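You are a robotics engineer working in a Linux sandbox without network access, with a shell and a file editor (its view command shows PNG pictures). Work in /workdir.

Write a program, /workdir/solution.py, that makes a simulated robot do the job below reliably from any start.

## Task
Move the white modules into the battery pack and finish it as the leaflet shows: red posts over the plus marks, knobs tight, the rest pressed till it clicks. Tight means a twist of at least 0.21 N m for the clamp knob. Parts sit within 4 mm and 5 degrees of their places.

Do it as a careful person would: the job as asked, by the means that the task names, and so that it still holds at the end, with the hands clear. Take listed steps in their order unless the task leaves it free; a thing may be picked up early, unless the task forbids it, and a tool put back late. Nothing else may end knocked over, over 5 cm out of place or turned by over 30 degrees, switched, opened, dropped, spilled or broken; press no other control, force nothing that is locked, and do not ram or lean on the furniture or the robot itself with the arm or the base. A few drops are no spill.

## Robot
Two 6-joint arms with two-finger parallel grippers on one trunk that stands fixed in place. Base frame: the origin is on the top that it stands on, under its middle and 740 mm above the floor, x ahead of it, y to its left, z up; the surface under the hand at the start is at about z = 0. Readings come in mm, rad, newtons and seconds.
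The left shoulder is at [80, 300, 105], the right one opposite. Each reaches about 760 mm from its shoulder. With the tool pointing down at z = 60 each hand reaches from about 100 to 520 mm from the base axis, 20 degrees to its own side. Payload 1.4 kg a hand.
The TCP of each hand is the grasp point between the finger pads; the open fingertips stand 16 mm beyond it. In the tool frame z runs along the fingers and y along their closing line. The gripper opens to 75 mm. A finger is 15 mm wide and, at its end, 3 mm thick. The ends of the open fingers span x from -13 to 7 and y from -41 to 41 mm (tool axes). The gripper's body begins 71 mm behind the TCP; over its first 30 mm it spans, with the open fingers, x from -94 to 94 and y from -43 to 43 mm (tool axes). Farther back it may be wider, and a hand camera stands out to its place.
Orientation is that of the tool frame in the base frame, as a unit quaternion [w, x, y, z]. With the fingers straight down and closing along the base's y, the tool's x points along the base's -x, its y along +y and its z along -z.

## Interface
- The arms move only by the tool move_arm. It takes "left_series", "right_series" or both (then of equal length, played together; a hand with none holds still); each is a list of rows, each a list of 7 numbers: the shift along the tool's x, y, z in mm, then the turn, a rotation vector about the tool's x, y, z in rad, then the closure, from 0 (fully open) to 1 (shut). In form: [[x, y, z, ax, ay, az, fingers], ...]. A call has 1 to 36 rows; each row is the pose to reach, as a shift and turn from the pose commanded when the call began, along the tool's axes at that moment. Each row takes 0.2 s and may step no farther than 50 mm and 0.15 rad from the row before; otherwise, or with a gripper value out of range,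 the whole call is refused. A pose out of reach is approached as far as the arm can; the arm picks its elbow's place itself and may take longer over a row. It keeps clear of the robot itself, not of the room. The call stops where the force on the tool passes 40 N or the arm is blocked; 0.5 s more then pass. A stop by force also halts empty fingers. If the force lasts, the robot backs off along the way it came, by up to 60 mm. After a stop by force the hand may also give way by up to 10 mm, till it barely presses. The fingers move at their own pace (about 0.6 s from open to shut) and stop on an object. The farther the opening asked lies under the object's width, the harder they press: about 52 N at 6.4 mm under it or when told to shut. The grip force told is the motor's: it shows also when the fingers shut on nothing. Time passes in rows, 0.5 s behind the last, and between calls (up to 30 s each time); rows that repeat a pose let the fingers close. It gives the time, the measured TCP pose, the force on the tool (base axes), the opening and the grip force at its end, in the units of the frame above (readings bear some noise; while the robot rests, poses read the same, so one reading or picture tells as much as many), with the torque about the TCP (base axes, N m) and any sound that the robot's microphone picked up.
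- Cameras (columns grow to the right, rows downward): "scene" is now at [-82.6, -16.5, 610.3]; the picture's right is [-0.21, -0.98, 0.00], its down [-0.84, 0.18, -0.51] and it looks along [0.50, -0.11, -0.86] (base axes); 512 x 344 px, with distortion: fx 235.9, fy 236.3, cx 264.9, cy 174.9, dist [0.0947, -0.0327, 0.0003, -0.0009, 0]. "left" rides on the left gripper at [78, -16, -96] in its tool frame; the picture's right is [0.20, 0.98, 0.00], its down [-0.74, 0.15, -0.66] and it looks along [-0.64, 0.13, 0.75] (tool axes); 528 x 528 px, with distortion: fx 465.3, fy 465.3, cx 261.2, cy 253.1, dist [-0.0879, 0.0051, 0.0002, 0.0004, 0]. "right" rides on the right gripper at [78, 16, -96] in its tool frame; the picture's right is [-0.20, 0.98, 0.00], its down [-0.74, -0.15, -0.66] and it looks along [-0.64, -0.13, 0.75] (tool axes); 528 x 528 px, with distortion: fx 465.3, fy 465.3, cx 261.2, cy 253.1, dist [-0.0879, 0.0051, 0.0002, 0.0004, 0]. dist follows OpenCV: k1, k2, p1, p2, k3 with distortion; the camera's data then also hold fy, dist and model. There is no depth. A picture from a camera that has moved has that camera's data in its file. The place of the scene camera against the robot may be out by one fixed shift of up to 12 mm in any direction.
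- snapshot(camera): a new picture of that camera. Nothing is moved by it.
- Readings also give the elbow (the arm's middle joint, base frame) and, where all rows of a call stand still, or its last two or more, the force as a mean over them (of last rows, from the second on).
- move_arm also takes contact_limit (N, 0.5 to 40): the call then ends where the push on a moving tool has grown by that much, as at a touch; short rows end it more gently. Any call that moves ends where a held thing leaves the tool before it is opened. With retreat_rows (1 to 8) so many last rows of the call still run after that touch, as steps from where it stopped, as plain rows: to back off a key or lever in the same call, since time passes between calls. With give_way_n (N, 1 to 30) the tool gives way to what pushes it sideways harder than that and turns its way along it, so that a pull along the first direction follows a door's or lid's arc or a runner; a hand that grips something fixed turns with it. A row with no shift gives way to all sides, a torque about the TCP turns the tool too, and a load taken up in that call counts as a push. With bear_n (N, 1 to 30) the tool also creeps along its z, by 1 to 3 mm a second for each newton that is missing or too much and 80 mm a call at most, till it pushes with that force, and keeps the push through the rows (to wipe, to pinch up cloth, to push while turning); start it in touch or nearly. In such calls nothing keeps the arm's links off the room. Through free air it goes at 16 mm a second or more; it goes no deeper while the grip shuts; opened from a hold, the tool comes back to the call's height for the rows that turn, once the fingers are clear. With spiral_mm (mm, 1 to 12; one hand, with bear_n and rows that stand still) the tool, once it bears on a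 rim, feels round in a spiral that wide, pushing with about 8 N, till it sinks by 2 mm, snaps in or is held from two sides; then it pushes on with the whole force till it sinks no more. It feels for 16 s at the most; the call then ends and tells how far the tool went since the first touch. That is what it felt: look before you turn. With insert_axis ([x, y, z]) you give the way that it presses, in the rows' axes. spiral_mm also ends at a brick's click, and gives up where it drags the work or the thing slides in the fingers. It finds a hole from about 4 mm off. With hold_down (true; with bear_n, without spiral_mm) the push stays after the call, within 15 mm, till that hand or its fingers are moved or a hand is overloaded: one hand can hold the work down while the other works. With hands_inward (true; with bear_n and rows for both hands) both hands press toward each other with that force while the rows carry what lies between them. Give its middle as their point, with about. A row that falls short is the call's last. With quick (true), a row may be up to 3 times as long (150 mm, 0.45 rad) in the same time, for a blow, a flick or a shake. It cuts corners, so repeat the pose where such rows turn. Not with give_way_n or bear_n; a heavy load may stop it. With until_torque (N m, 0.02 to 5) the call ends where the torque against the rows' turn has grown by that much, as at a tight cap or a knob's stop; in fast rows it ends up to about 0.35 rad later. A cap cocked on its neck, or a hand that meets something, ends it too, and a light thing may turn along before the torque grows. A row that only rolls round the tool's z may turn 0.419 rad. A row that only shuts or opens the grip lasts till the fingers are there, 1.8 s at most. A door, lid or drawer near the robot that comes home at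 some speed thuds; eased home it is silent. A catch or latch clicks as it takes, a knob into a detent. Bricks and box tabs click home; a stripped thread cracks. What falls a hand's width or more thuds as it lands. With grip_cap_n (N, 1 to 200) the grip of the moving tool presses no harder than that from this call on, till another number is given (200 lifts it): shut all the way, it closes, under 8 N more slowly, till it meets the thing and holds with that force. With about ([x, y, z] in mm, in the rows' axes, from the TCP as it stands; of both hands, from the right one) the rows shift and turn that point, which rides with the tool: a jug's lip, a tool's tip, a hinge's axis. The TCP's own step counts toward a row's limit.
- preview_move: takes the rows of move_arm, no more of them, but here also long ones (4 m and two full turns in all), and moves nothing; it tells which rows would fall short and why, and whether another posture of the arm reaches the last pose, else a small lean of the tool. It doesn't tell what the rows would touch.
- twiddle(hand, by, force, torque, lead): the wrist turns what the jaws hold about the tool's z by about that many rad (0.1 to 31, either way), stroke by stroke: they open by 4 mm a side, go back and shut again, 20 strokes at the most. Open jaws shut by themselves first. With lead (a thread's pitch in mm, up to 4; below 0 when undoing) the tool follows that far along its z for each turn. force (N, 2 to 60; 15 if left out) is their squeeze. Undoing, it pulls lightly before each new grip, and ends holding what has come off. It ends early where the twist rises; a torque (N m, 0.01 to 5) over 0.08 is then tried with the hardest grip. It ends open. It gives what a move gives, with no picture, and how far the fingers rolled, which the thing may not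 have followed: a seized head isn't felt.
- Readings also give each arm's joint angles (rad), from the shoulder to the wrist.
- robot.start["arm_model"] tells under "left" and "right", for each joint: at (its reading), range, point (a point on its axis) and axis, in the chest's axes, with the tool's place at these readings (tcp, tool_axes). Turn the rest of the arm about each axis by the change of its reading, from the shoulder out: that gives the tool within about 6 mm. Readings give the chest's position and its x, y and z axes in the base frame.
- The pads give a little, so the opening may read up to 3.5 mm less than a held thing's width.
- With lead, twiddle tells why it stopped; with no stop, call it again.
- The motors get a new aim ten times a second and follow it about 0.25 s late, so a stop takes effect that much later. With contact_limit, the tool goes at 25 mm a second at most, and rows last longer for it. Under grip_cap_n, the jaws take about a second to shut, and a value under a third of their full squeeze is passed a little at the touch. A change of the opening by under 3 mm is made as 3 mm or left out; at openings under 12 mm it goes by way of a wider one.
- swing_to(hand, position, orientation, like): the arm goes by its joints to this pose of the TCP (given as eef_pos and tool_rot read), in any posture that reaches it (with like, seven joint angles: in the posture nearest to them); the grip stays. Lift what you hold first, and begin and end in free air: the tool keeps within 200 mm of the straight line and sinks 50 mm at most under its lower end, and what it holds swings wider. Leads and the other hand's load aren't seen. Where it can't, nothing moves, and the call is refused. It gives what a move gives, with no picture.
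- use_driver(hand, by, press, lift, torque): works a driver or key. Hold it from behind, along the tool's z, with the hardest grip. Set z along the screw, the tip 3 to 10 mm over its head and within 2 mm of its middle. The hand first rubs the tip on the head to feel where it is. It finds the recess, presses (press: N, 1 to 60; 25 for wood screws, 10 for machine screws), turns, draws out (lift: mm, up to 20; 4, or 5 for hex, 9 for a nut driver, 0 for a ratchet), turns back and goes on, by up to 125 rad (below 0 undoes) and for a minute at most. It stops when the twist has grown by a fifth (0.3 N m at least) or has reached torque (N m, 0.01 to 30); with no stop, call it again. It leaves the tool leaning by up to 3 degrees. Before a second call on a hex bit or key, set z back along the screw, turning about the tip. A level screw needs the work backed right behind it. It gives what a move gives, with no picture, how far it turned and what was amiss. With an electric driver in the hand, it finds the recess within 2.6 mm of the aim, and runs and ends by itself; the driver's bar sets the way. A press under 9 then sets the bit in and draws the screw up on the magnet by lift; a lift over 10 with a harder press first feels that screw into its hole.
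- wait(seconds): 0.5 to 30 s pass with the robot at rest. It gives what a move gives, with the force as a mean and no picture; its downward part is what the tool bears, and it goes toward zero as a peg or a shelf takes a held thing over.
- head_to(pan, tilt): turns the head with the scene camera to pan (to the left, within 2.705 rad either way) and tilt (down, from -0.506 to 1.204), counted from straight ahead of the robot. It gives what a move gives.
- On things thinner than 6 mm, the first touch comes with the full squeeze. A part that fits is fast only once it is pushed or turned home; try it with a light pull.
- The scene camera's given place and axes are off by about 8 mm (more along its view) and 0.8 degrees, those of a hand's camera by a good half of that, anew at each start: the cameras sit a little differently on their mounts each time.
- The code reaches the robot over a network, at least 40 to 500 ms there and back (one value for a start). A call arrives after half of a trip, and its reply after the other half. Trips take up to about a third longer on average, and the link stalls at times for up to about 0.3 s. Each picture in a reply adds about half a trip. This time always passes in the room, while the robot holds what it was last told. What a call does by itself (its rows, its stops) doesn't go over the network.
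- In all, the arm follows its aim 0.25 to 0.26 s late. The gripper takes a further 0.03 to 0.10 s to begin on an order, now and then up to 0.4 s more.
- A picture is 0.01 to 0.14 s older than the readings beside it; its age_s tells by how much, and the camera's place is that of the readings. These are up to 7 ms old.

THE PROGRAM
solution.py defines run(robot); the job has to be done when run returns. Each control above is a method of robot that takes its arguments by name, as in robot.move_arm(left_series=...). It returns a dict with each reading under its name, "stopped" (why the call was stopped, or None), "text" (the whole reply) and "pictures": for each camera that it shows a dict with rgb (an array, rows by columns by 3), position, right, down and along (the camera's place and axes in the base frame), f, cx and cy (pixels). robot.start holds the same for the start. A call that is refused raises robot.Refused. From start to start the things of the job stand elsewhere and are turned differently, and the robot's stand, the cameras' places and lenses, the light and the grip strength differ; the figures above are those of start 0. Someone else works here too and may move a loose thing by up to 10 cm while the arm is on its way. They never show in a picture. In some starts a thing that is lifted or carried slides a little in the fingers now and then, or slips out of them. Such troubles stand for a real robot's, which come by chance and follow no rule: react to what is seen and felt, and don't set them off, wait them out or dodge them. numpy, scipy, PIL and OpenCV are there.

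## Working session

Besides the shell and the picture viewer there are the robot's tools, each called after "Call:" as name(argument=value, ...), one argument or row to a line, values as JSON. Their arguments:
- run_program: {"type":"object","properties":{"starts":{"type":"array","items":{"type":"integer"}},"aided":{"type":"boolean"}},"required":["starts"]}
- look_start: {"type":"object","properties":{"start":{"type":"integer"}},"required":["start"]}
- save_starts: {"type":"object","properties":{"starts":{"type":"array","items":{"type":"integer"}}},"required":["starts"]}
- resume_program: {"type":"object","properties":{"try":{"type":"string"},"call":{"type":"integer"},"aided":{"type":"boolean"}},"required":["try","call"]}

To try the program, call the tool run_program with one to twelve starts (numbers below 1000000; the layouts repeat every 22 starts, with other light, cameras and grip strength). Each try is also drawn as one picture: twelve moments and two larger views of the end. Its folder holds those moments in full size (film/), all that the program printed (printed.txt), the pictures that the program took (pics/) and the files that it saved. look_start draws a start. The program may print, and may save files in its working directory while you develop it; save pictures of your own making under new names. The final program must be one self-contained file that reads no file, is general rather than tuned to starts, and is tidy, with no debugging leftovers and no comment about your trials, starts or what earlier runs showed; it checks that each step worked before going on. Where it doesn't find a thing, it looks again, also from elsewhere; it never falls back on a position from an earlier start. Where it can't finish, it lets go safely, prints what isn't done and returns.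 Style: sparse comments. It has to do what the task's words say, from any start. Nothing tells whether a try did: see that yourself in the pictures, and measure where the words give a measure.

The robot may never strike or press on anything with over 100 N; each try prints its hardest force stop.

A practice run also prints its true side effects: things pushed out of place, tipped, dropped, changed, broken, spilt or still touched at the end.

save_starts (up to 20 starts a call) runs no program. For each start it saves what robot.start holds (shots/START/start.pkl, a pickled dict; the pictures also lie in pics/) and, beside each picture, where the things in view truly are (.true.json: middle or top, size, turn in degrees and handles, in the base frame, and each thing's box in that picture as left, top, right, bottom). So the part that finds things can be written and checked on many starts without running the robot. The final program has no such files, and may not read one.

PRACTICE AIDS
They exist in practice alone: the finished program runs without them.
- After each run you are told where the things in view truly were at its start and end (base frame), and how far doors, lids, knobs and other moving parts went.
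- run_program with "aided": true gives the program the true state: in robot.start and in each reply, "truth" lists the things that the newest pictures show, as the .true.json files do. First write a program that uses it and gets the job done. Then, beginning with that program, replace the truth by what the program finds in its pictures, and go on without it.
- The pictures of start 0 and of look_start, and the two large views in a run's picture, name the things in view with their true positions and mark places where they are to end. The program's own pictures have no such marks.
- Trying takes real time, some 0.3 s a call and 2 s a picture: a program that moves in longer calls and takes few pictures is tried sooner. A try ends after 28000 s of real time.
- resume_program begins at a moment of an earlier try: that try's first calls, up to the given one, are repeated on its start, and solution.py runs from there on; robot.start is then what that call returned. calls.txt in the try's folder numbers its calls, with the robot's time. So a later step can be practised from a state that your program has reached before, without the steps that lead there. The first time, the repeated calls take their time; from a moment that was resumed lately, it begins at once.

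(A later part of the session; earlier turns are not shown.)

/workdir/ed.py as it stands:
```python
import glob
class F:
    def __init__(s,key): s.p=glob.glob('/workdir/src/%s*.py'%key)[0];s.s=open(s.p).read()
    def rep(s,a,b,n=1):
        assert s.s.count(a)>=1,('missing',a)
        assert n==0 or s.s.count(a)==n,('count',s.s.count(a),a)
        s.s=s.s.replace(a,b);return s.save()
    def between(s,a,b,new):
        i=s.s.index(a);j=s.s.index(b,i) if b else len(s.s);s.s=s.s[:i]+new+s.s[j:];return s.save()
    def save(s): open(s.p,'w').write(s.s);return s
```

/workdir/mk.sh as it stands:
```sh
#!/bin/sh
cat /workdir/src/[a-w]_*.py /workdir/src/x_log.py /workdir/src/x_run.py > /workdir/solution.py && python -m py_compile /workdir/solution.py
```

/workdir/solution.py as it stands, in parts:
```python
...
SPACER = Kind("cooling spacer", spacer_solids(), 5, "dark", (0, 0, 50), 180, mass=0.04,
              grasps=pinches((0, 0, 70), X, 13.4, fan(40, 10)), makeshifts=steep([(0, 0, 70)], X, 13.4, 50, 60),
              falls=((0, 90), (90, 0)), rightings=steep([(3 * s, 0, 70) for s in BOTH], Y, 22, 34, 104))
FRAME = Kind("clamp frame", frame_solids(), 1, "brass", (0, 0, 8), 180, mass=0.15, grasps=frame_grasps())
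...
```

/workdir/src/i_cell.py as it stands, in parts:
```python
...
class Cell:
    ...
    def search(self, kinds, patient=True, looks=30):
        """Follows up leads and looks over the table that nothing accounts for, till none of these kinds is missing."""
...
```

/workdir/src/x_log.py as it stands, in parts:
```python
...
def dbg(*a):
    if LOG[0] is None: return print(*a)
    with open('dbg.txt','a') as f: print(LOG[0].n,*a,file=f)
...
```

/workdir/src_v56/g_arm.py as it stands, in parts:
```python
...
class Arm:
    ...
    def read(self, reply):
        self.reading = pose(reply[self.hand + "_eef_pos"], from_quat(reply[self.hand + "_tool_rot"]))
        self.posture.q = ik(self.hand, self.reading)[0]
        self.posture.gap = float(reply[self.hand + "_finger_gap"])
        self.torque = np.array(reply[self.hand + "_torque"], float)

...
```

View /workdir/v/m.png

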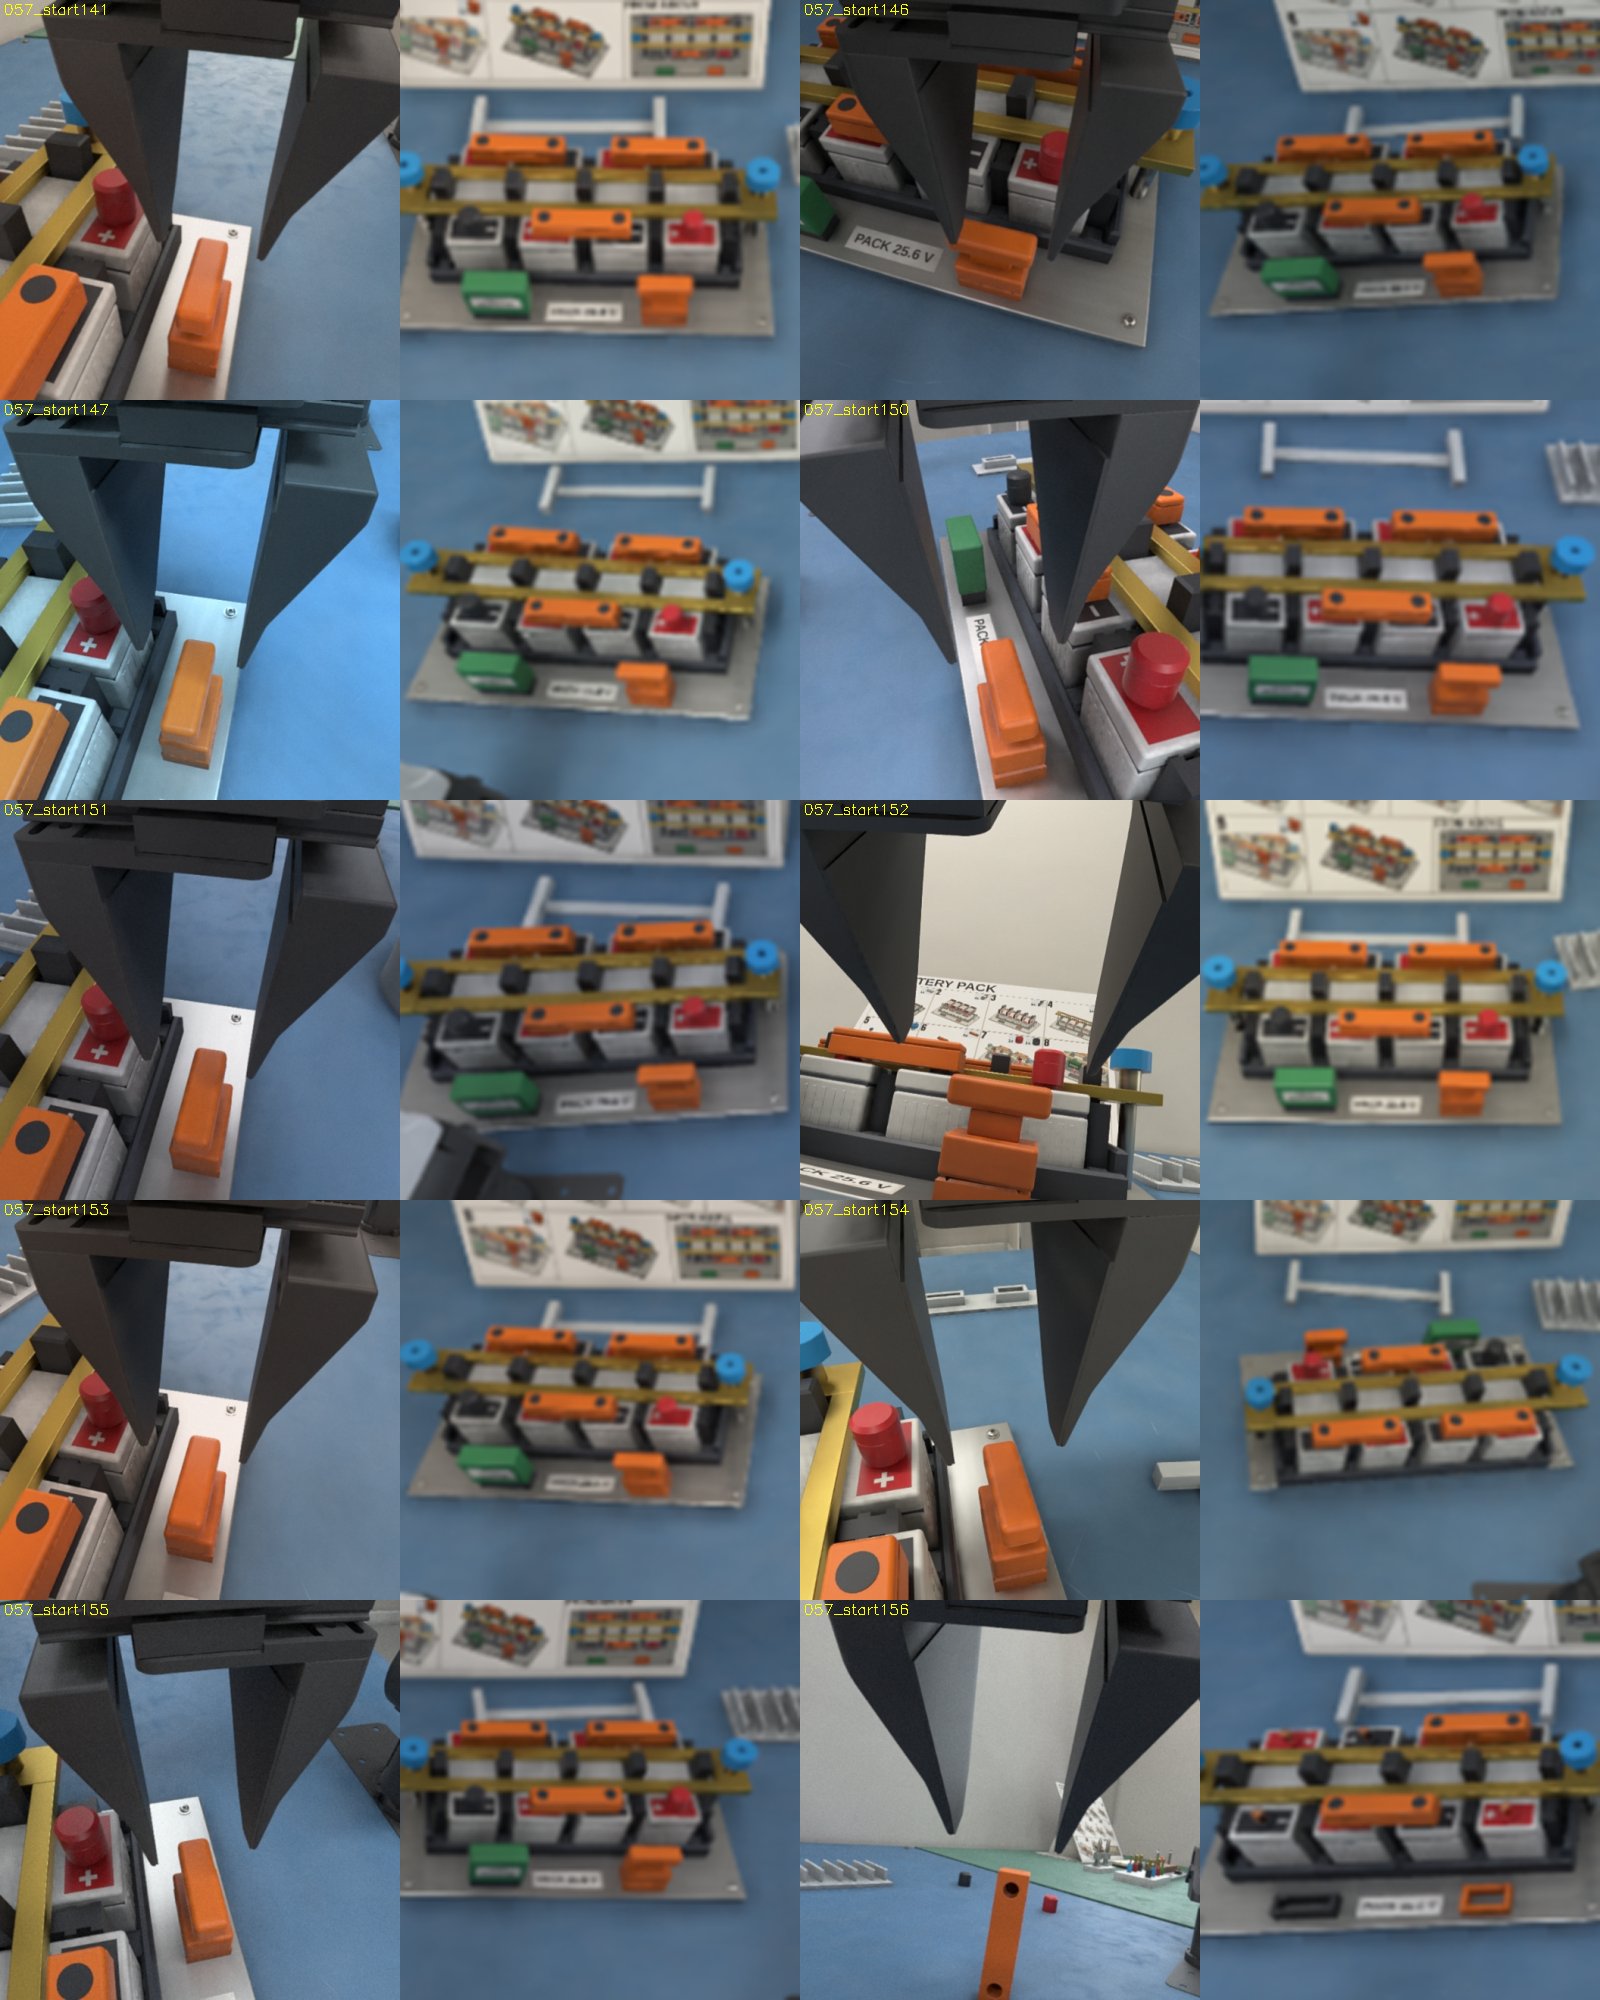

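```bash
cd /workdir; export OMP_NUM_THREADS=1 OPENBLAS_NUM_THREADS=1; awk '$1>=290 && $1<=380' runs/057_start150/dbg.txt | cut -c1-150; ls runs/057_start150 | grep -E "ck_(29|30|31)[0-9]"; grep -n "def spacer_solids" -A10 src/c_models.py; grep -n "def best_fit" -A28 src/e_world.py
```

```text
290 mouth [0.0 -0.2 46.0 | -0.2 0.1 0.1]
291 over [-0.5 -0.4 60.2 | -0.2 0.1 -0.0] down [1.7 -6.2 10.0 | -1.2 -0.5 0.0] []
294 load 0.28 [-0.1 -2.6 0.5 | 1.8 -1.4 -0.6]
295 helper 0.20 [0.0 -0.0 0.0 | -0.0 0.0 0.0]
301 mouth [-1.0 0.6 45.8 | 0.0 0.2 -0.1]
302 over [-2.3 -0.2 59.5 | 0.2 0.2 -0.3] down [-0.5 0.9 9.9 | -0.3 -0.3 -0.0] []
304 load 0.31 [1.5 0.1 0.1 | 0.0 0.7 -0.2]
305 helper 0.43 [-2.9 -27.7 -1.4 | -15.7 1.6 1.7]
308 mouth [-0.9 0.1 45.3 | -0.0 0.1 -0.1]
309 over [0.3 -0.8 60.4 | -0.0 -0.1 -0.1] down [0.8 -8.5 5.5 | -1.8 0.2 -0.1] []
310 press 8 [ 305.7 -133.3  109.1] []
310 depth 6.9
315 sees True 0.44 [-1.5 -3.5 1.0 | -4.1 1.7 -0.0]
315 sits [3.6 -1.4 1.0 | -1.6 -4.1 -0.0]
315 NOT SEEN SEATED
317 sees True 0.54 [-2.5 4.4 3.8 | 3.3 8.6 -2.3]
317 sits [-0.7 -4.1 4.9 | -10.4 -1.1 -1.9]
317 NOT SEEN SEATED
319 sees True 0.40 [-0.2 0.0 0.2 | -0.0 0.1 0.0]
319 sits [2.1 -9.0 9.1 | -12.3 -2.7 -0.3]
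319 TROUBLE the cooling spacer does not sit in its place
320 ---
320 costs [1.1, 2.0]
320 pick cooling spacer right lean 30 gap 33 [ 470.6 -545.     5.7] 
328 at grasp [-0.5 0.9 -0.7 | -0.2 0.2 -0.2] gap 12.6 13.4
330 ---
330 put cooling spacer [-132.    0.   10.] lean 30 [308.6  -0.    9.6]
336 mouth [4.3 0.6 46.1 | 0.0 -0.3 0.2]
338 over [2.3 -0.1 60.5 | 0.0 0.3 -0.1] down [-2.4 -0.5 10.3 | -1.3 0.4 -0.6] []
342 helper 0.52 [-0.6 3.2 -0.4 | 1.3 0.3 2.5]
345 mouth [2.4 0.6 45.1 | 0.1 -0.0 -0.0]
347 over [1.5 0.1 59.5 | 0.1 0.3 0.1] down [-0.9 0.4 -1.4 | 0.2 0.6 0.3] []
348 press 8 [304.3  -0.9  88. ] []
348 depth -1.4
353 ---
353 costs [3.3]
354 pick cooling spacer left lean 28 gap 33 [ 295.8 -133.8   19. ] 
363 at grasp [-0.9 0.6 -1.4 | 0.2 -0.2 -0.2] gap 12.6 13.4
365 ---
365 put cooling spacer [ 0.  0. 10.] lean 39 [ 305.1 -132.2    9.9]
373 mouth [1.0 0.1 42.2 | 0.1 -0.5 -0.0]
374 over [0.2 0.5 58.9 | -0.0 -0.1 0.0] down [0.4 1.5 0.2 | 0.1 -0.0 0.0] []
375 press 8 [ 296.1 -129.3   88.5] []
375 depth -1.0
379 ---
379 costs [0.9]
380 pick clamp frame right lean 16 gap 74 [ 501.1 -153.9   13.7] 
84:def spacer_solids(ribbed=True):
85-    ribs = [box(0, k * 11.2, 6.7, 2.46, 0, 55.2, "dark", bulk=k % 2 == 0) for k in range(-4, 5) if ribbed]
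86-    return [box(0, 0, 4.55 if ribbed else 6.7, 47.2, 0, 55.2, "dark"), box(0, 0, 6.7, 11, 55.2, 82.1, "dark", 1.5)] + ribs
87-
88-
89-def frame_solids():
90-    return [solid for s in BOTH for solid in (box(0, s * 21, 144, 6, 0, 8, "brass"), box(s * 160, 0, 16, 27, 0, 8, "brass"),
91-                                              dot(s * STUD, 0, 4.1, 8, "any"))]
92-
93-
94-def knob_solids():
225:    def best_fit(self, eye, view, thing, doubts, arm):
226-        """Fits a thing under ever wider doubts, of which a wider one has to do clearly better; gives whether it fits."""
227-        state, P = self.state(), self.P
228-        best = (0.2, state, P)
229-        for level, doubt in enumerate(doubts):
230-            self.set_state(state)
231-            self.P = P.copy()
232-            self.loosen(thing.at, doubt, arm)
233-            merit = (self.fit(eye, view, thing, least=0.27, gate=45) or 0) - 0.11 * level
234-            best = max(best, (merit, self.state(), self.P), key=lambda option: option[0])
235-            if best[0] > 0.66 - 0.22 * level:
236-                break
237-        self.set_state(best[1])
238-        self.P = best[2]
239-        self.last_merit = best[0] #dbg
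240-        return best[2] is not P
241-
242-    def fit(self, eye, view, thing, near=None, least=0.36, gate=30.0):
243-        """Fits a thing's edges in a picture; if the least share of them fits, takes the result in and gives its merit."""
244-        start, change = self.state(), np.zeros(len(self.P))
245-        index = self.things.index(thing) if thing else len(self.things) + 1 + (eye == "right") * (1 + len(LINKS))
246-        floor = np.diag((spread(0.12, 0.08) if eye in HANDS else spread(1.5, 0.8)) ** 2)
247-        C, M, H = self.relative(eye, thing)
248-        S = H @ self.P @ H.T + floor
249-        edges = Edges(view, C, self.scene(eye), index, step=5 if eye in HANDS else 2.5, most=220)
250-        if len(edges) < 8:
251-            return None
252-        searched = S
253-        if near is not None:
```

```bash
cd /workdir; export OMP_NUM_THREADS=1 OPENBLAS_NUM_THREADS=1; cat > t117.py <<'EOF'
import glob,re,collections,numpy as np
D=collections.defaultdict(list);TR=collections.defaultdict(list);bad=[]
for f in sorted(glob.glob('runs/0[45]*/dbg.txt')):
    if f<'runs/045': continue
    blocks=open(f).read().split('---')
    for b in blocks:
        m=re.search(r'put (\D+?) \[',b)
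        if not m: continue
        d=re.findall(r'depth (-?[\d.]+)',b);tr=re.findall(r'TROUBLE (.*)',b)
        TR[m.group(1)].append(len(re.findall(r' over \[',b)))
        if d: D[m.group(1)].append(float(d[-1]))
        if tr and 'left the tool' not in tr[0]: bad.append((f[5:-8],m.group(1),d,tr[0][:50],len(re.findall(r' over \[',b))))
for k,v in D.items(): print(k,len(v),np.percentile(v,[0,5,50,95,99]).round(1),sorted(v)[-8:])
for k,v in TR.items(): print(k,np.bincount(v))
for b in bad: print(b)
EOF
python t117.py
```

```text
module 195 [-1.3 -0.9  0.2  1.3  2.2] [1.5, 1.5, 1.6, 1.6, 1.6, 2.0, 4.6, 5.4]
cooling spacer 250 [-6.3 -2.3 -1.1 -0.   4.8] [0.6, 1.9, 3.7, 4.0, 4.5, 5.1, 6.5, 6.9]
clamp frame 47 [-1.  -0.8  0.6  1.6  1.9] [1.3, 1.4, 1.4, 1.5, 1.6, 1.6, 1.7, 2.0]
module [  5 194   0   1]
cooling spacer [  3 244   3   1   2   0   0   0   1   1]
clamp frame [ 1 43  4]
clamp knob [ 0 94]
busbar link [  5 137   3   0   0   0   0   0   0   0   1]
red cap [ 0 46]
black cap [ 0 46]
cell monitor [ 0 44  0  0  1]
service plug [ 2 44  1  0  1  2  1  0  0  1]
('045_start112', 'service plug', [], 'the service plug has shifted in the fingers', 9)
('045_start115', 'service plug', [], 'the service plug has shifted in the fingers', 0)
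('047_start118', 'service plug', [], 'the service plug does not sit in its place', 5)
('048_start121', 'cooling spacer', ['8.9', '6.5'], 'the cooling spacer does not sit in its place', 4)
('048_start123', 'cooling spacer', [], 'the cooling spacer has shifted in the fingers', 4)
('050_start123', 'cooling spacer', [], 'the cooling spacer does not go in', 9)
('050_start123', 'cooling spacer', [], 'the cooling spacer has shifted in the fingers', 0)
('050_start123', 'cooling spacer', ['1.9'], 'the cooling spacer does not sit in its place', 1)
('050_start123', 'cooling spacer', ['5.1'], 'the cooling spacer does not sit in its place', 1)
('052_start133', 'cooling spacer', ['-0.7'], 'the cooling spacer does not sit in its place', 1)
('056_start148', 'cooling spacer', [], 'the cooling spacer does not go in', 0)
('056_start148', 'cooling spacer', ['-1.1'], 'the cooling spacer does not sit in its place', 1)
('057_start150', 'cooling spacer', ['6.9'], 'the cooling spacer does not sit in its place', 3)
('057_start155', 'busbar link', [], 'the busbar link does not go in', 10)
```

```bash
cd /workdir; python - <<'EOF'
from ed import F
F('k').rep("inside = 3.5 if seat.kind is FRAME else inside","inside = {FRAME: 3.5, SPACER: 5.0}.get(seat.kind, inside)")
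EOF
./mk.sh; cat cfg.json; python -c "import ast;ast.parse(open('solution.py').read())"; rm -rf src_v57; cp -r src src_v57
```

```text
{}
```

Call:
run_program(
  starts=[157,158,159,160,161,162,163,164,165,166,167,168],
)

```text
start 157: the program ran to its end; ended at 1967 s after 835 calls; force stops 0; side effects: none; picture: runs/058_start157/film.png
truly, at the start (base frame, mm): pack chassis middle [330.0, 54.0, 42.0], turned -92.0 degrees; pack module middle [249.0, 310.0, 36.0], turned -99.0 degrees; pack module middle [302.0, 388.0, 36.0], turned -91.0 degrees; pack module middle [450.0, 296.0, 36.0], turned -73.0 degrees; pack module middle [434.0, 390.0, 36.0], turned -90.0 degrees; cooling spacer middle [449.0, -170.0, 47.0], turned -89.0 degrees; cooling spacer middle [451.0, -214.0, 47.0], turned -89.0 degrees; cooling spacer middle [452.0, -258.0, 47.0], turned -89.0 degrees; cooling spacer middle [453.0, -302.0, 47.0], turned -89.0 degrees; cooling spacer middle [454.0, -346.0, 47.0], turned -89.0 degrees; clamp frame middle [488.0, 63.0, 18.0], turned -92.0 degrees; clamp knob middle [130.0, -46.0, 15.0], turned -159.0 degrees; clamp knob middle [549.0, -230.0, 15.0], turned -10.0 degrees; busbar link middle [368.0, -340.0, 9.0], turned -101.0 degrees; busbar link middle [587.0, -388.0, 9.0], turned 56.0 degrees; busbar link middle [191.0, -180.0, 9.0], turned 160.0 degrees
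truly, at the end (base frame, mm): pack chassis middle [330.0, 54.0, 42.0], turned -92.0 degrees; pack module middle [358.0, 152.0, 46.0], turned -93.0 degrees; pack module middle [355.0, 86.0, 46.0], turned 88.0 degrees; pack module middle [351.0, 21.0, 46.0], turned -92.0 degrees; pack module middle [349.0, -45.0, 46.0], turned 88.0 degrees; cooling spacer middle [348.0, -79.0, 51.0], turned -92.0 degrees; cooling spacer middle [356.0, 119.0, 51.0], turned -93.0 degrees; cooling spacer middle [350.0, -12.0, 51.0], turned -92.0 degrees; cooling spacer middle [358.0, 185.0, 51.0], turned 87.0 degrees; cooling spacer middle [353.0, 53.0, 51.0], turned -92.0 degrees; clamp frame middle [352.0, 54.0, 72.0], turned -92.0 degrees; clamp knob middle [360.0, 213.0, 91.0], turned -114.0 degrees; clamp knob middle [347.0, -107.0, 91.0], turned 97.0 degrees; busbar link middle [394.0, -15.0, 80.0], turned 88.0 degrees; busbar link middle [399.0, 117.0, 80.0], turned -92.0 degrees; busbar link middle [311.0, 55.0, 80.0], turned -94.0 degrees
The pack is finished.
835 calls 1975s {'move_arm': 1479, 'head_to': 16, 'snapshot': 243, 'swing_to': 4}

start 158: the program ran to its end; ended at 2052 s after 774 calls; force stops 0; side effects: none; picture: runs/058_start158/film.png
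truly, at the start (base frame, mm): pack chassis middle [221.0, -51.0, 42.0], turned -88.0 degrees; pack module middle [204.0, 203.0, 36.0], turned -63.0 degrees; pack module middle [283.0, 314.0, 36.0], turned -87.0 degrees; pack module middle [377.0, 221.0, 36.0], turned -92.0 degrees; pack module middle [433.0, 311.0, 36.0], turned -95.0 degrees; cooling spacer middle [456.0, -309.0, 47.0], turned -73.0 degrees; cooling spacer middle [469.0, -351.0, 47.0], turned -73.0 degrees; cooling spacer middle [482.0, -393.0, 47.0], turned -73.0 degrees; cooling spacer middle [494.0, -435.0, 47.0], turned -73.0 degrees; cooling spacer middle [507.0, -477.0, 47.0], turned -73.0 degrees; clamp frame middle [505.0, -29.0, 18.0], turned -93.0 degrees; clamp knob middle [276.0, -309.0, 15.0], turned -169.0 degrees; busbar link middle [347.0, -381.0, 9.0], turned 28.0 degrees; busbar link middle [135.0, -476.0, 9.0], turned -29.0 degrees; busbar link middle [342.0, -555.0, 9.0], turned -132.0 degrees; terminal cap middle [373.0, -106.0, 11.0], turned 103.0 degrees
truly, at the end (base frame, mm): pack chassis middle [221.0, -51.0, 42.0], turned -88.0 degrees; pack module middle [243.0, 48.0, 46.0], turned -88.0 degrees; pack module middle [244.0, -17.0, 46.0], turned 92.0 degrees; pack module middle [246.0, -83.0, 46.0], turned -88.0 degrees; pack module middle [248.0, -149.0, 46.0], turned 92.0 degrees; cooling spacer middle [250.0, -182.0, 51.0], turned -87.0 degrees; cooling spacer middle [248.0, -117.0, 51.0], turned -88.0 degrees; cooling spacer middle [245.0, -51.0, 51.0], turned -88.0 degrees; cooling spacer middle [244.0, 16.0, 51.0], turned -87.0 degrees; cooling spacer middle [242.0, 82.0, 51.0], turned -87.0 degrees; clamp frame middle [246.0, -52.0, 72.0], turned -88.0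 degrees; clamp knob middle [240.0, 109.0, 91.0], turned -79.0 degrees; clamp knob middle [250.0, -211.0, 91.0], turned 89.0 degrees; busbar link middle [286.0, 17.0, 80.0], turned 91.0 degrees; busbar link middle [290.0, -115.0, 80.0], turned 92.0 degrees; busbar link middle [202.0, -52.0, 80.0], turned 92.0 degrees
Mishap: the busbar link is not where it was
The pack is finished.
774 calls 2010s {'move_arm': 1531, 'head_to': 15, 'snapshot': 249, 'swing_to': 5}

start 159: the program ran to its end; ended at 2066 s after 797 calls; force stops 0; side effects: none; picture: runs/058_start159/film.png
truly, at the start (base frame, mm): pack chassis middle [245.0, 0.0, 42.0], turned -79.0 degrees; pack module middle [279.0, 252.0, 36.0], turned -94.0 degrees; pack module middle [267.0, 356.0, 36.0], turned -71.0 degrees; pack module middle [479.0, 304.0, 36.0], turned -102.0 degrees; pack module middle [411.0, 406.0, 36.0], turned 94.0 degrees; cooling spacer middle [457.0, -170.0, 47.0], turned -95.0 degrees; cooling spacer middle [453.0, -214.0, 47.0], turned -95.0 degrees; cooling spacer middle [450.0, -258.0, 47.0], turned -95.0 degrees; cooling spacer middle [446.0, -302.0, 47.0], turned -95.0 degrees; cooling spacer middle [443.0, -346.0, 47.0], turned -95.0 degrees; clamp frame middle [438.0, 63.0, 18.0], turned -93.0 degrees; clamp knob middle [434.0, -434.0, 15.0], turned -9.0 degrees; busbar link middle [329.0, -353.0, 9.0], turned -78.0 degrees; busbar link middle [175.0, -301.0, 9.0], turned -118.0 degrees; terminal cap middle [262.0, -224.0, 11.0], turned -121.0 degrees; terminal cap middle [631.0, -296.0, 11.0], turned 157.0 degrees
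truly, at the end (base frame, mm): pack chassis middle [245.0, 0.0, 42.0], turned -79.0 degrees; pack module middle [274.0, -27.0, 46.0], turned -79.0 degrees; pack module middle [250.0, 102.0, 46.0], turned -79.0 degrees; pack module middle [287.0, -92.0, 46.0], turned 101.0 degrees; pack module middle [262.0, 38.0, 46.0], turned 101.0 degrees; cooling spacer middle [268.0, 6.0, 51.0], turned -79.0 degrees; cooling spacer middle [292.0, -125.0, 51.0], turned -79.0 degrees; cooling spacer middle [256.0, 70.0, 51.0], turned -79.0 degrees; cooling spacer middle [280.0, -60.0, 51.0], turned -79.0 degrees; cooling spacer middle [244.0, 135.0, 51.0], turned -78.0 degrees; clamp frame middle [269.0, 5.0, 72.0], turned -79.0 degrees; clamp knob middle [298.0, -152.0, 91.0], turned 109.0 degrees; clamp knob middle [239.0, 162.0, 91.0], turned -154.0 degrees; busbar link middle [226.0, -3.0, 80.0], turned 100.0 degrees; busbar link middle [298.0, 78.0, 80.0], turned -80.0 degrees; busbar link middle [323.0, -52.0, 80.0], turned 101.0 degrees
The pack is finished.
797 calls 1991s {'move_arm': 1533, 'head_to': 21, 'snapshot': 240, 'swing_to': 6}

start 160: the program ran to its end; ended at 1811 s after 813 calls; force stops 0; side effects: none; picture: runs/058_start160/film.png
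truly, at the start (base frame, mm): pack chassis middle [258.0, 122.0, 42.0], turned 93.0 degrees; pack module middle [368.0, 396.0, 36.0], turned -77.0 degrees; pack module middle [208.0, 422.0, 36.0], turned -67.0 degrees; pack module middle [539.0, 421.0, 36.0], turned -112.0 degrees; pack module middle [352.0, 717.0, 36.0], turned 122.0 degrees; cooling spacer middle [440.0, -77.0, 47.0], turned -89.0 degrees; cooling spacer middle [441.0, -121.0, 47.0], turned -89.0 degrees; cooling spacer middle [441.0, -165.0, 47.0], turned -89.0 degrees; cooling spacer middle [442.0, -209.0, 47.0], turned -89.0 degrees; cooling spacer middle [443.0, -253.0, 47.0], turned -89.0 degrees; clamp frame middle [464.0, 134.0, 18.0], turned -89.0 degrees; clamp knob middle [333.0, -242.0, 15.0], turned -45.0 degrees; clamp knob middle [288.0, -168.0, 15.0], turned -64.0 degrees; busbar link middle [123.0, -149.0, 9.0], turned -138.0 degrees; busbar link middle [531.0, -344.0, 9.0], turned 71.0 degrees; busbar link middle [533.0, -63.0, 9.0], turned 88.0 degrees
truly, at the end (base frame, mm): pack chassis middle [258.0, 123.0, 42.0], turned 93.0 degrees; pack module middle [237.0, 88.0, 46.0], turned -87.0 degrees; pack module middle [230.0, 220.0, 46.0], turned -87.0 degrees; pack module middle [233.0, 154.0, 46.0], turned 93.0 degrees; pack module middle [240.0, 23.0, 46.0], turned 93.0 degrees; cooling spacer middle [235.0, 121.0, 51.0], turned -87.0 degrees; cooling spacer middle [241.0, -11.0, 51.0], turned -86.0 degrees; cooling spacer middle [230.0, 186.0, 51.0], turned 92.0 degrees; cooling spacer middle [239.0, 55.0, 51.0], turned -86.0 degrees; cooling spacer middle [227.0, 253.0, 51.0], turned 92.0 degrees; clamp frame middle [235.0, 122.0, 72.0], turned -87.0 degrees; clamp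 knob middle [243.0, -39.0, 91.0], turned 6.0 degrees; clamp knob middle [226.0, 281.0, 91.0], turned 158.0 degrees; busbar link middle [195.0, 53.0, 80.0], turned -87.0 degrees; busbar link middle [277.0, 124.0, 80.0], turned 93.0 degrees; busbar link middle [188.0, 185.0, 80.0], turned 93.0 degrees
Mishap: the left arm is held up
The pack is finished.
813 calls 1886s {'move_arm': 1425, 'head_to': 12, 'snapshot': 222, 'swing_to': 3}

start 161: the program ran to its end; ended at 2184 s after 897 calls; force stops 0; side effects: none; picture: runs/058_start161/film.png
truly, at the start (base frame, mm): pack chassis middle [272.0, 122.0, 42.0], turned 89.0 degrees; pack module middle [199.0, 427.0, 36.0], turned -109.0 degrees; pack module middle [306.0, 401.0, 36.0], turned 3.0 degrees; pack module middle [437.0, 379.0, 36.0], turned -87.0 degrees; pack module middle [541.0, 487.0, 36.0], turned -91.0 degrees; cooling spacer middle [485.0, -73.0, 47.0], turned -95.0 degrees; cooling spacer middle [482.0, -117.0, 47.0], turned -95.0 degrees; cooling spacer middle [478.0, -161.0, 47.0], turned -95.0 degrees; cooling spacer middle [474.0, -205.0, 47.0], turned -95.0 degrees; cooling spacer middle [470.0, -249.0, 47.0], turned -95.0 degrees; clamp frame middle [476.0, 151.0, 18.0], turned -85.0 degrees; clamp knob middle [91.0, -100.0, 15.0], turned -37.0 degrees; clamp knob middle [321.0, -372.0, 15.0], turned -159.0 degrees; busbar link middle [261.0, -104.0, 9.0], turned -23.0 degrees; busbar link middle [259.0, -229.0, 9.0], turned -33.0 degrees; busbar link middle [357.0, -160.0, 9.0], turned -104.0 degrees
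truly, at the end (base frame, mm): pack chassis middle [272.0, 122.0, 42.0], turned 89.0 degrees; pack module middle [248.0, 89.0, 46.0], turned -91.0 degrees; pack module middle [250.0, 222.0, 46.0], turned -91.0 degrees; pack module middle [248.0, 156.0, 46.0], turned 89.0 degrees; pack module middle [247.0, 24.0, 46.0], turned 89.0 degrees; cooling spacer middle [248.0, 122.0, 51.0], turned -92.0 degrees; cooling spacer middle [246.0, 57.0, 51.0], turned -91.0 degrees; cooling spacer middle [245.0, -10.0, 51.0], turned -91.0 degrees; cooling spacer middle [248.0, 190.0, 51.0], turned 89.0 degrees; cooling spacer middle [250.0, 255.0, 51.0], turned 89.0 degrees; clamp frame middle [248.0, 123.0, 72.0], turned -91.0 degrees; clamp knob middle [250.0, 282.0, 91.0], turned 166.0 degrees; clamp knob middle [245.0, -38.0, 91.0], turned -97.0 degrees; busbar link middle [206.0, 189.0, 80.0], turned 89.0 degrees; busbar link middle [291.0, 122.0, 80.0], turned 89.0 degrees; busbar link middle [204.0, 57.0, 80.0], turned -91.0 degrees
Mishap: stopped in row 6 (left hand): the held thing left the tool
Mishap: stopped in row 7 (left hand): the held thing left the tool
The pack is finished.
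897 calls 2160s {'move_arm': 1643, 'head_to': 15, 'snapshot': 265, 'swing_to': 7}

start 162: the program ran to its end; ended at 1813 s after 811 calls; force stops 0; side effects: none; picture: runs/058_start162/film.png
truly, at the start (base frame, mm): pack chassis middle [277.0, -45.0, 42.0], turned -91.0 degrees; pack module middle [256.0, 189.0, 36.0], turned -87.0 degrees; pack module middle [188.0, 292.0, 36.0], turned -96.0 degrees; pack module middle [407.0, 219.0, 36.0], turned -81.0 degrees; pack module middle [540.0, 329.0, 36.0], turned 151.0 degrees; cooling spacer middle [490.0, -306.0, 47.0], turned -111.0 degrees; cooling spacer middle [474.0, -347.0, 47.0], turned -111.0 degrees; cooling spacer middle [458.0, -388.0, 47.0], turned -111.0 degrees; cooling spacer middle [441.0, -429.0, 47.0], turned -111.0 degrees; cooling spacer middle [425.0, -470.0, 47.0], turned -111.0 degrees; clamp frame middle [445.0, -27.0, 18.0], turned -89.0 degrees; clamp knob middle [110.0, -430.0, 15.0], turned 113.0 degrees; clamp knob middle [246.0, -374.0, 15.0], turned -18.0 degrees; busbar link middle [182.0, -289.0, 9.0], turned -179.0 degrees; busbar link middle [232.0, -527.0, 9.0], turned 177.0 degrees; busbar link middle [255.0, -296.0, 9.0], turned -92.0 degrees
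truly, at the end (base frame, mm): pack chassis middle [277.0, -45.0, 42.0], turned -91.0 degrees; pack module middle [302.0, 53.0, 46.0], turned -91.0 degrees; pack module middle [299.0, -145.0, 46.0], turned 89.0 degrees; pack module middle [300.0, -78.0, 46.0], turned -91.0 degrees; pack module middle [301.0, -12.0, 46.0], turned 89.0 degrees; cooling spacer middle [299.0, -111.0, 51.0], turned -91.0 degrees; cooling spacer middle [303.0, 86.0, 51.0], turned -91.0 degrees; cooling spacer middle [303.0, 20.0, 51.0], turned -91.0 degrees; cooling spacer middle [301.0, -46.0, 51.0], turned -91.0 degrees; cooling spacer middle [298.0, -178.0, 51.0], turned -91.0 degrees; clamp frame middle [302.0, -46.0, 72.0], turned -91.0 degrees; clamp knob middle [304.0, 115.0, 91.0], turned -157.0 degrees; clamp knob middle [297.0, -205.0, 91.0], turned -118.0 degrees; busbar link middle [345.0, 20.0, 80.0], turned -91.0 degrees; busbar link middle [258.0, -44.0, 80.0], turned -92.0 degrees; busbar link middle [342.0, -112.0, 80.0], turned -91.0 degrees
Mishap: the service plug does not sit in its place
The pack is finished.
811 calls 1875s {'move_arm': 1418, 'head_to': 15, 'snapshot': 207, 'swing_to': 8}

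start 163: the program ran to its end; ended at 2358 s after 940 calls; force stops 0; side effects: none; picture: runs/058_start163/film.png
truly, at the start (base frame, mm): pack chassis middle [339.0, 79.0, 42.0], turned -91.0 degrees; pack module middle [221.0, 360.0, 36.0], turned -87.0 degrees; pack module middle [207.0, 456.0, 36.0], turned -92.0 degrees; pack module middle [495.0, 361.0, 36.0], turned -99.0 degrees; pack module middle [368.0, 448.0, 36.0], turned -77.0 degrees; cooling spacer middle [467.0, -149.0, 47.0], turned -89.0 degrees; cooling spacer middle [468.0, -193.0, 47.0], turned -89.0 degrees; cooling spacer middle [469.0, -237.0, 47.0], turned -89.0 degrees; cooling spacer middle [469.0, -281.0, 47.0], turned -89.0 degrees; cooling spacer middle [470.0, -325.0, 47.0], turned -89.0 degrees; clamp frame middle [509.0, 109.0, 18.0], turned -90.0 degrees; clamp knob middle [250.0, -267.0, 15.0], turned 83.0 degrees; clamp knob middle [155.0, -13.0, 15.0], turned 39.0 degrees; busbar link middle [326.0, -282.0, 9.0], turned 44.0 degrees; busbar link middle [449.0, -405.0, 9.0], turned 27.0 degrees; busbar link middle [181.0, -190.0, 9.0], turned 20.0 degrees
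truly, at the end (base frame, mm): pack chassis middle [339.0, 79.0, 42.0], turned -91.0 degrees; pack module middle [364.0, 112.0, 46.0], turned 89.0 degrees; pack module middle [361.0, -19.0, 46.0], turned 89.0 degrees; pack module middle [362.0, 46.0, 46.0], turned -91.0 degrees; pack module middle [365.0, 178.0, 46.0], turned -91.0 degrees; cooling spacer middle [365.0, 211.0, 51.0], turned 89.0 degrees; cooling spacer middle [361.0, -54.0, 51.0], turned -91.0 degrees; cooling spacer middle [364.0, 79.0, 51.0], turned -92.0 degrees; cooling spacer middle [363.0, 14.0, 51.0], turned -91.0 degrees; cooling spacer middle [364.0, 145.0, 51.0], turned 89.0 degrees; clamp frame middle [363.0, 79.0, 72.0], turned -91.0 degrees; clamp knob middle [360.0, -81.0, 91.0], turned 175.0 degrees; clamp knob middle [366.0, 239.0, 91.0], turned 55.0 degrees; busbar link middle [405.0, 12.0, 80.0], turned 89.0 degrees; busbar link middle [320.0, 80.0, 80.0], turned 88.0 degrees; busbar link middle [408.0, 144.0, 80.0], turned 88.0 degrees
Mishap: stopped in row 16 (left hand): the held thing left the tool
Mishap: the red cap is not where it was
Mishap: stopped in row 26 (left hand): the held thing left the tool
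The pack is finished.
940 calls 2364s {'move_arm': 1718, 'head_to': 22, 'snapshot': 278, 'swing_to': 12}

start 164: the program ran to its end; ended at 2016 s after 794 calls; force stops 0; side effects: none; picture: runs/058_start164/film.png
truly, at the start (base frame, mm): pack chassis middle [280.0, 16.0, 42.0], turned 109.0 degrees; pack module middle [283.0, 264.0, 36.0], turned -84.0 degrees; pack module middle [278.0, 353.0, 36.0], turned -97.0 degrees; pack module middle [431.0, 257.0, 36.0], turned -94.0 degrees; pack module middle [432.0, 340.0, 36.0], turned -93.0 degrees; cooling spacer middle [454.0, -217.0, 47.0], turned -84.0 degrees; cooling spacer middle [459.0, -261.0, 47.0], turned -84.0 degrees; cooling spacer middle [464.0, -304.0, 47.0], turned -84.0 degrees; cooling spacer middle [469.0, -348.0, 47.0], turned -84.0 degrees; cooling spacer middle [473.0, -392.0, 47.0], turned -84.0 degrees; clamp frame middle [492.0, 11.0, 18.0], turned -87.0 degrees; clamp knob middle [106.0, -433.0, 15.0], turned -137.0 degrees; busbar link middle [44.0, -161.0, 9.0], turned -22.0 degrees; busbar link middle [313.0, -328.0, 9.0], turned 96.0 degrees; terminal cap middle [242.0, -543.0, 11.0], turned -51.0 degrees; cell monitor middle [411.0, 420.0, 11.0], turned 2.0 degrees
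truly, at the end (base frame, mm): pack chassis middle [280.0, 16.0, 42.0], turned 109.0 degrees; pack module middle [226.0, 103.0, 46.0], turned -71.0 degrees; pack module middle [269.0, -22.0, 46.0], turned -71.0 degrees; pack module middle [290.0, -84.0, 46.0], turned 109.0 degrees; pack module middle [247.0, 41.0, 46.0], turned 109.0 degrees; cooling spacer middle [300.0, -116.0, 51.0], turned -71.0 degrees; cooling spacer middle [215.0, 133.0, 51.0], turned -71.0 degrees; cooling spacer middle [237.0, 71.0, 51.0], turned -71.0 degrees; cooling spacer middle [258.0, 8.0, 51.0], turned -71.0 degrees; cooling spacer middle [279.0, -54.0, 51.0], turned -71.0 degrees; clamp frame middle [258.0, 10.0, 72.0], turned -71.0 degrees; clamp knob middle [309.0, -143.0, 91.0], turned -168.0 degrees; clamp knob middle [206.0, 160.0, 91.0], turned -116.0 degrees; busbar link middle [298.0, 22.0, 80.0], turned -71.0 degrees; busbar link middle [196.0, 57.0, 80.0], turned 108.0 degrees; busbar link middle [238.0, -68.0, 80.0], turned 109.0 degrees
Mishap: the module is not where it was
Mishap: the fingers do not get round the busbar link
Mishap: the fingers do not get round the busbar link
Mishap: no free way for the right arm
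Mishap: no way was found for the busbar link
The pack is finished.
794 calls 1925s {'move_arm': 1436, 'head_to': 19, 'snapshot': 243, 'swing_to': 7}

start 165: the program ran to its end; ended at 2239 s after 875 calls; force stops 0; side effects: none; picture: runs/058_start165/film.png
truly, at the start (base frame, mm): pack chassis middle [331.0, 147.0, 42.0], turned -92.0 degrees; pack module middle [173.0, 340.0, 36.0], turned -8.0 degrees; pack module middle [391.0, 443.0, 36.0], turned 123.0 degrees; pack module middle [510.0, 430.0, 36.0], turned 4.0 degrees; pack module middle [653.0, 496.0, 36.0], turned 64.0 degrees; cooling spacer middle [433.0, -137.0, 47.0], turned -126.0 degrees; cooling spacer middle [407.0, -173.0, 47.0], turned -126.0 degrees; cooling spacer middle [381.0, -208.0, 47.0], turned -126.0 degrees; cooling spacer middle [355.0, -244.0, 47.0], turned -126.0 degrees; cooling spacer middle [329.0, -279.0, 47.0], turned -126.0 degrees; clamp frame middle [504.0, 150.0, 18.0], turned -86.0 degrees; clamp knob middle [221.0, -122.0, 15.0], turned -87.0 degrees; clamp knob middle [662.0, -171.0, 15.0], turned -4.0 degrees; busbar link middle [123.0, -15.0, 9.0], turned -32.0 degrees; busbar link middle [142.0, 171.0, 9.0], turned -130.0 degrees; busbar link middle [189.0, -321.0, 9.0], turned -149.0 degrees
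truly, at the end (base frame, mm): pack chassis middle [331.0, 147.0, 42.0], turned -92.0 degrees; pack module middle [359.0, 245.0, 46.0], turned -92.0 degrees; pack module middle [357.0, 179.0, 46.0], turned 88.0 degrees; pack module middle [354.0, 114.0, 46.0], turned -92.0 degrees; pack module middle [351.0, 47.0, 46.0], turned 88.0 degrees; cooling spacer middle [349.0, 14.0, 51.0], turned -92.0 degrees; cooling spacer middle [353.0, 80.0, 51.0], turned -92.0 degrees; cooling spacer middle [355.0, 146.0, 51.0], turned -92.0 degrees; cooling spacer middle [360.0, 278.0, 51.0], turned -92.0 degrees; cooling spacer middle [357.0, 212.0, 51.0], turned -93.0 degrees; clamp frame middle [354.0, 147.0, 72.0], turned -92.0 degrees; clamp knob middle [361.0, 306.0, 91.0], turned -175.0 degrees; clamp knob middle [349.0, -14.0, 91.0], turned 9.0 degrees; busbar link middle [400.0, 210.0, 80.0], turned 88.0 degrees; busbar link middle [312.0, 148.0, 80.0], turned 88.0 degrees; busbar link middle [395.0, 78.0, 80.0], turned -93.0 degrees
Mishap: stopped in row 6 (left hand): the held thing left the tool
Mishap: the module is not where it was
Mishap: stopped in row 5 (right hand): the held thing left the tool
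Mishap: stopped in row 7 (right hand): the held thing left the tool
Mishap: the service plug does not sit in its place
The pack is finished.
875 calls 2139s {'move_arm': 1630, 'head_to': 15, 'snapshot': 249, 'swing_to': 9}

start 166: the program ran to its end; ended at 1831 s after 773 calls; force stops 0; side effects: none; picture: runs/058_start166/film.png
truly, at the start (base frame, mm): pack chassis middle [332.0, -266.0, 42.0], turned -88.0 degrees; pack module middle [286.0, 42.0, 36.0], turned -135.0 degrees; pack module middle [437.0, -9.0, 36.0], turned -96.0 degrees; pack module middle [331.0, 280.0, 36.0], turned -66.0 degrees; pack module middle [64.0, -125.0, 36.0], turned 2.0 degrees; cooling spacer middle [435.0, -496.0, 47.0], turned -97.0 degrees; cooling spacer middle [430.0, -540.0, 47.0], turned -97.0 degrees; cooling spacer middle [425.0, -583.0, 47.0], turned -97.0 degrees; cooling spacer middle [420.0, -627.0, 47.0], turned -97.0 degrees; cooling spacer middle [415.0, -671.0, 47.0], turned -97.0 degrees; clamp frame middle [500.0, -240.0, 18.0], turned -89.0 degrees; clamp knob middle [255.0, -617.0, 15.0], turned -14.0 degrees; clamp knob middle [193.0, -394.0, 15.0], turned 27.0 degrees; busbar link middle [276.0, -673.0, 9.0], turned 174.0 degrees; busbar link middle [281.0, -523.0, 9.0], turned 33.0 degrees; busbar link middle [74.0, -598.0, 9.0], turned -86.0 degrees
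truly, at the end (base frame, mm): pack chassis middle [332.0, -266.0, 42.0], turned -87.0 degrees; pack module middle [351.0, -166.0, 46.0], turned -88.0 degrees; pack module middle [358.0, -298.0, 46.0], turned -87.0 degrees; pack module middle [361.0, -364.0, 46.0], turned 92.0 degrees; pack module middle [355.0, -232.0, 46.0], turned 93.0 degrees; cooling spacer middle [359.0, -331.0, 51.0], turned -87.0 degrees; cooling spacer middle [356.0, -264.0, 51.0], turned -87.0 degrees; cooling spacer middle [362.0, -396.0, 51.0], turned -87.0 degrees; cooling spacer middle [353.0, -199.0, 51.0], turned -87.0 degrees; cooling spacer middle [351.0, -133.0, 51.0], turned -87.0 degrees; clamp frame middle [356.0, -265.0, 72.0], turned -88.0 degrees; clamp knob middle [348.0, -105.0, 91.0], turned 119.0 degrees; clamp knob middle [363.0, -425.0, 91.0], turned -102.0 degrees; busbar link middle [401.0, -329.0, 80.0], turned -88.0 degrees; busbar link middle [396.0, -197.0, 80.0], turned 93.0 degrees; busbar link middle [313.0, -267.0, 80.0], turned 92.0 degrees
The pack is finished.
773 calls 1822s {'move_arm': 1365, 'head_to': 15, 'snapshot': 202, 'swing_to': 6}

start 167: the program ran to its end; ended at 1983 s after 850 calls; force stops 0; side effects: none; picture: runs/058_start167/film.png
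truly, at the start (base frame, mm): pack chassis middle [321.0, 150.0, 42.0], turned -90.0 degrees; pack module middle [143.0, 411.0, 36.0], turned 12.0 degrees; pack module middle [272.0, 696.0, 36.0], turned -77.0 degrees; pack module middle [361.0, 396.0, 36.0], turned -87.0 degrees; pack module middle [503.0, 450.0, 36.0], turned -82.0 degrees; cooling spacer middle [429.0, -102.0, 47.0], turned -119.0 degrees; cooling spacer middle [408.0, -141.0, 47.0], turned -119.0 degrees; cooling spacer middle [387.0, -179.0, 47.0], turned -119.0 degrees; cooling spacer middle [365.0, -218.0, 47.0], turned -119.0 degrees; cooling spacer middle [344.0, -257.0, 47.0], turned -119.0 degrees; clamp frame middle [479.0, 145.0, 18.0], turned -88.0 degrees; clamp knob middle [583.0, -140.0, 15.0], turned -64.0 degrees; clamp knob middle [255.0, -93.0, 15.0], turned -79.0 degrees; busbar link middle [333.0, -390.0, 9.0], turned -122.0 degrees; busbar link middle [112.0, -72.0, 9.0], turned -9.0 degrees; busbar link middle [120.0, 153.0, 9.0], turned -19.0 degrees
truly, at the end (base frame, mm): pack chassis middle [321.0, 150.0, 42.0], turned -90.0 degrees; pack module middle [344.0, 52.0, 46.0], turned 90.0 degrees; pack module middle [344.0, 116.0, 46.0], turned -90.0 degrees; pack module middle [344.0, 250.0, 46.0], turned -90.0 degrees; pack module middle [345.0, 183.0, 46.0], turned 90.0 degrees; cooling spacer middle [345.0, 84.0, 51.0], turned -90.0 degrees; cooling spacer middle [345.0, 282.0, 51.0], turned -91.0 degrees; cooling spacer middle [346.0, 17.0, 51.0], turned -90.0 degrees; cooling spacer middle [345.0, 216.0, 51.0], turned 90.0 degrees; cooling spacer middle [345.0, 149.0, 51.0], turned 90.0 degrees; clamp frame middle [344.0, 150.0, 72.0], turned -90.0 degrees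; clamp knob middle [345.0, -10.0, 91.0], turned 116.0 degrees; clamp knob middle [345.0, 310.0, 91.0], turned 11.0 degrees; busbar link middle [388.0, 84.0, 80.0], turned -90.0 degrees; busbar link middle [388.0, 216.0, 80.0], turned 90.0 degrees; busbar link middle [302.0, 150.0, 80.0], turned -91.0 degrees
Mishap: the busbar link is not where it was
The pack is finished.
850 calls 2045s {'move_arm': 1551, 'head_to': 15, 'snapshot': 245, 'swing_to': 6}

start 168: the program ran to its end; ended at 1870 s after 785 calls; force stops 0; side effects: none; picture: runs/058_start168/film.png
truly, at the start (base frame, mm): pack chassis middle [334.0, 279.0, 42.0], turned -88.0 degrees; pack module middle [154.0, 597.0, 36.0], turned -27.0 degrees; pack module middle [295.0, 586.0, 36.0], turned 81.0 degrees; pack module middle [429.0, 506.0, 36.0], turned -87.0 degrees; pack module middle [639.0, 540.0, 36.0], turned -1.0 degrees; cooling spacer middle [395.0, -2.0, 47.0], turned -90.0 degrees; cooling spacer middle [395.0, -46.0, 47.0], turned -90.0 degrees; cooling spacer middle [395.0, -90.0, 47.0], turned -90.0 degrees; cooling spacer middle [396.0, -134.0, 47.0], turned -90.0 degrees; cooling spacer middle [396.0, -178.0, 47.0], turned -90.0 degrees; clamp frame middle [498.0, 269.0, 18.0], turned -85.0 degrees; clamp knob middle [222.0, -172.0, 15.0], turned 58.0 degrees; clamp knob middle [383.0, -279.0, 15.0], turned 75.0 degrees; busbar link middle [290.0, -46.0, 9.0], turned -121.0 degrees; busbar link middle [72.0, 83.0, 9.0], turned -109.0 degrees; busbar link middle [162.0, -58.0, 9.0], turned 69.0 degrees
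truly, at the end (base frame, mm): pack chassis middle [334.0, 279.0, 42.0], turned -88.0 degrees; pack module middle [355.0, 379.0, 46.0], turned -88.0 degrees; pack module middle [362.0, 180.0, 46.0], turned 92.0 degrees; pack module middle [360.0, 247.0, 46.0], turned -88.0 degrees; pack module middle [358.0, 312.0, 46.0], turned 92.0 degrees; cooling spacer middle [353.0, 411.0, 51.0], turned -88.0 degrees; cooling spacer middle [363.0, 147.0, 51.0], turned -88.0 degrees; cooling spacer middle [358.0, 279.0, 51.0], turned -88.0 degrees; cooling spacer middle [361.0, 212.0, 51.0], turned -88.0 degrees; cooling spacer middle [355.0, 345.0, 51.0], turned -88.0 degrees; clamp frame middle [359.0, 279.0, 72.0], turned -88.0 degrees; clamp knob middle [352.0, 440.0, 91.0], turned 125.0 degrees; clamp knob middle [364.0, 120.0, 91.0], turned -6.0 degrees; busbar link middle [404.0, 215.0, 80.0], turned 92.0 degrees; busbar link middle [399.0, 347.0, 80.0], turned 93.0 degrees; busbar link middle [315.0, 278.0, 80.0], turned 91.0 degrees
Mishap: the module is not where it was
Mishap: stopped in row 36 (left hand): the held thing left the tool
The pack is finished.
785 calls 1817s {'move_arm': 1378, 'head_to': 15, 'snapshot': 214, 'swing_to': 5}
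```

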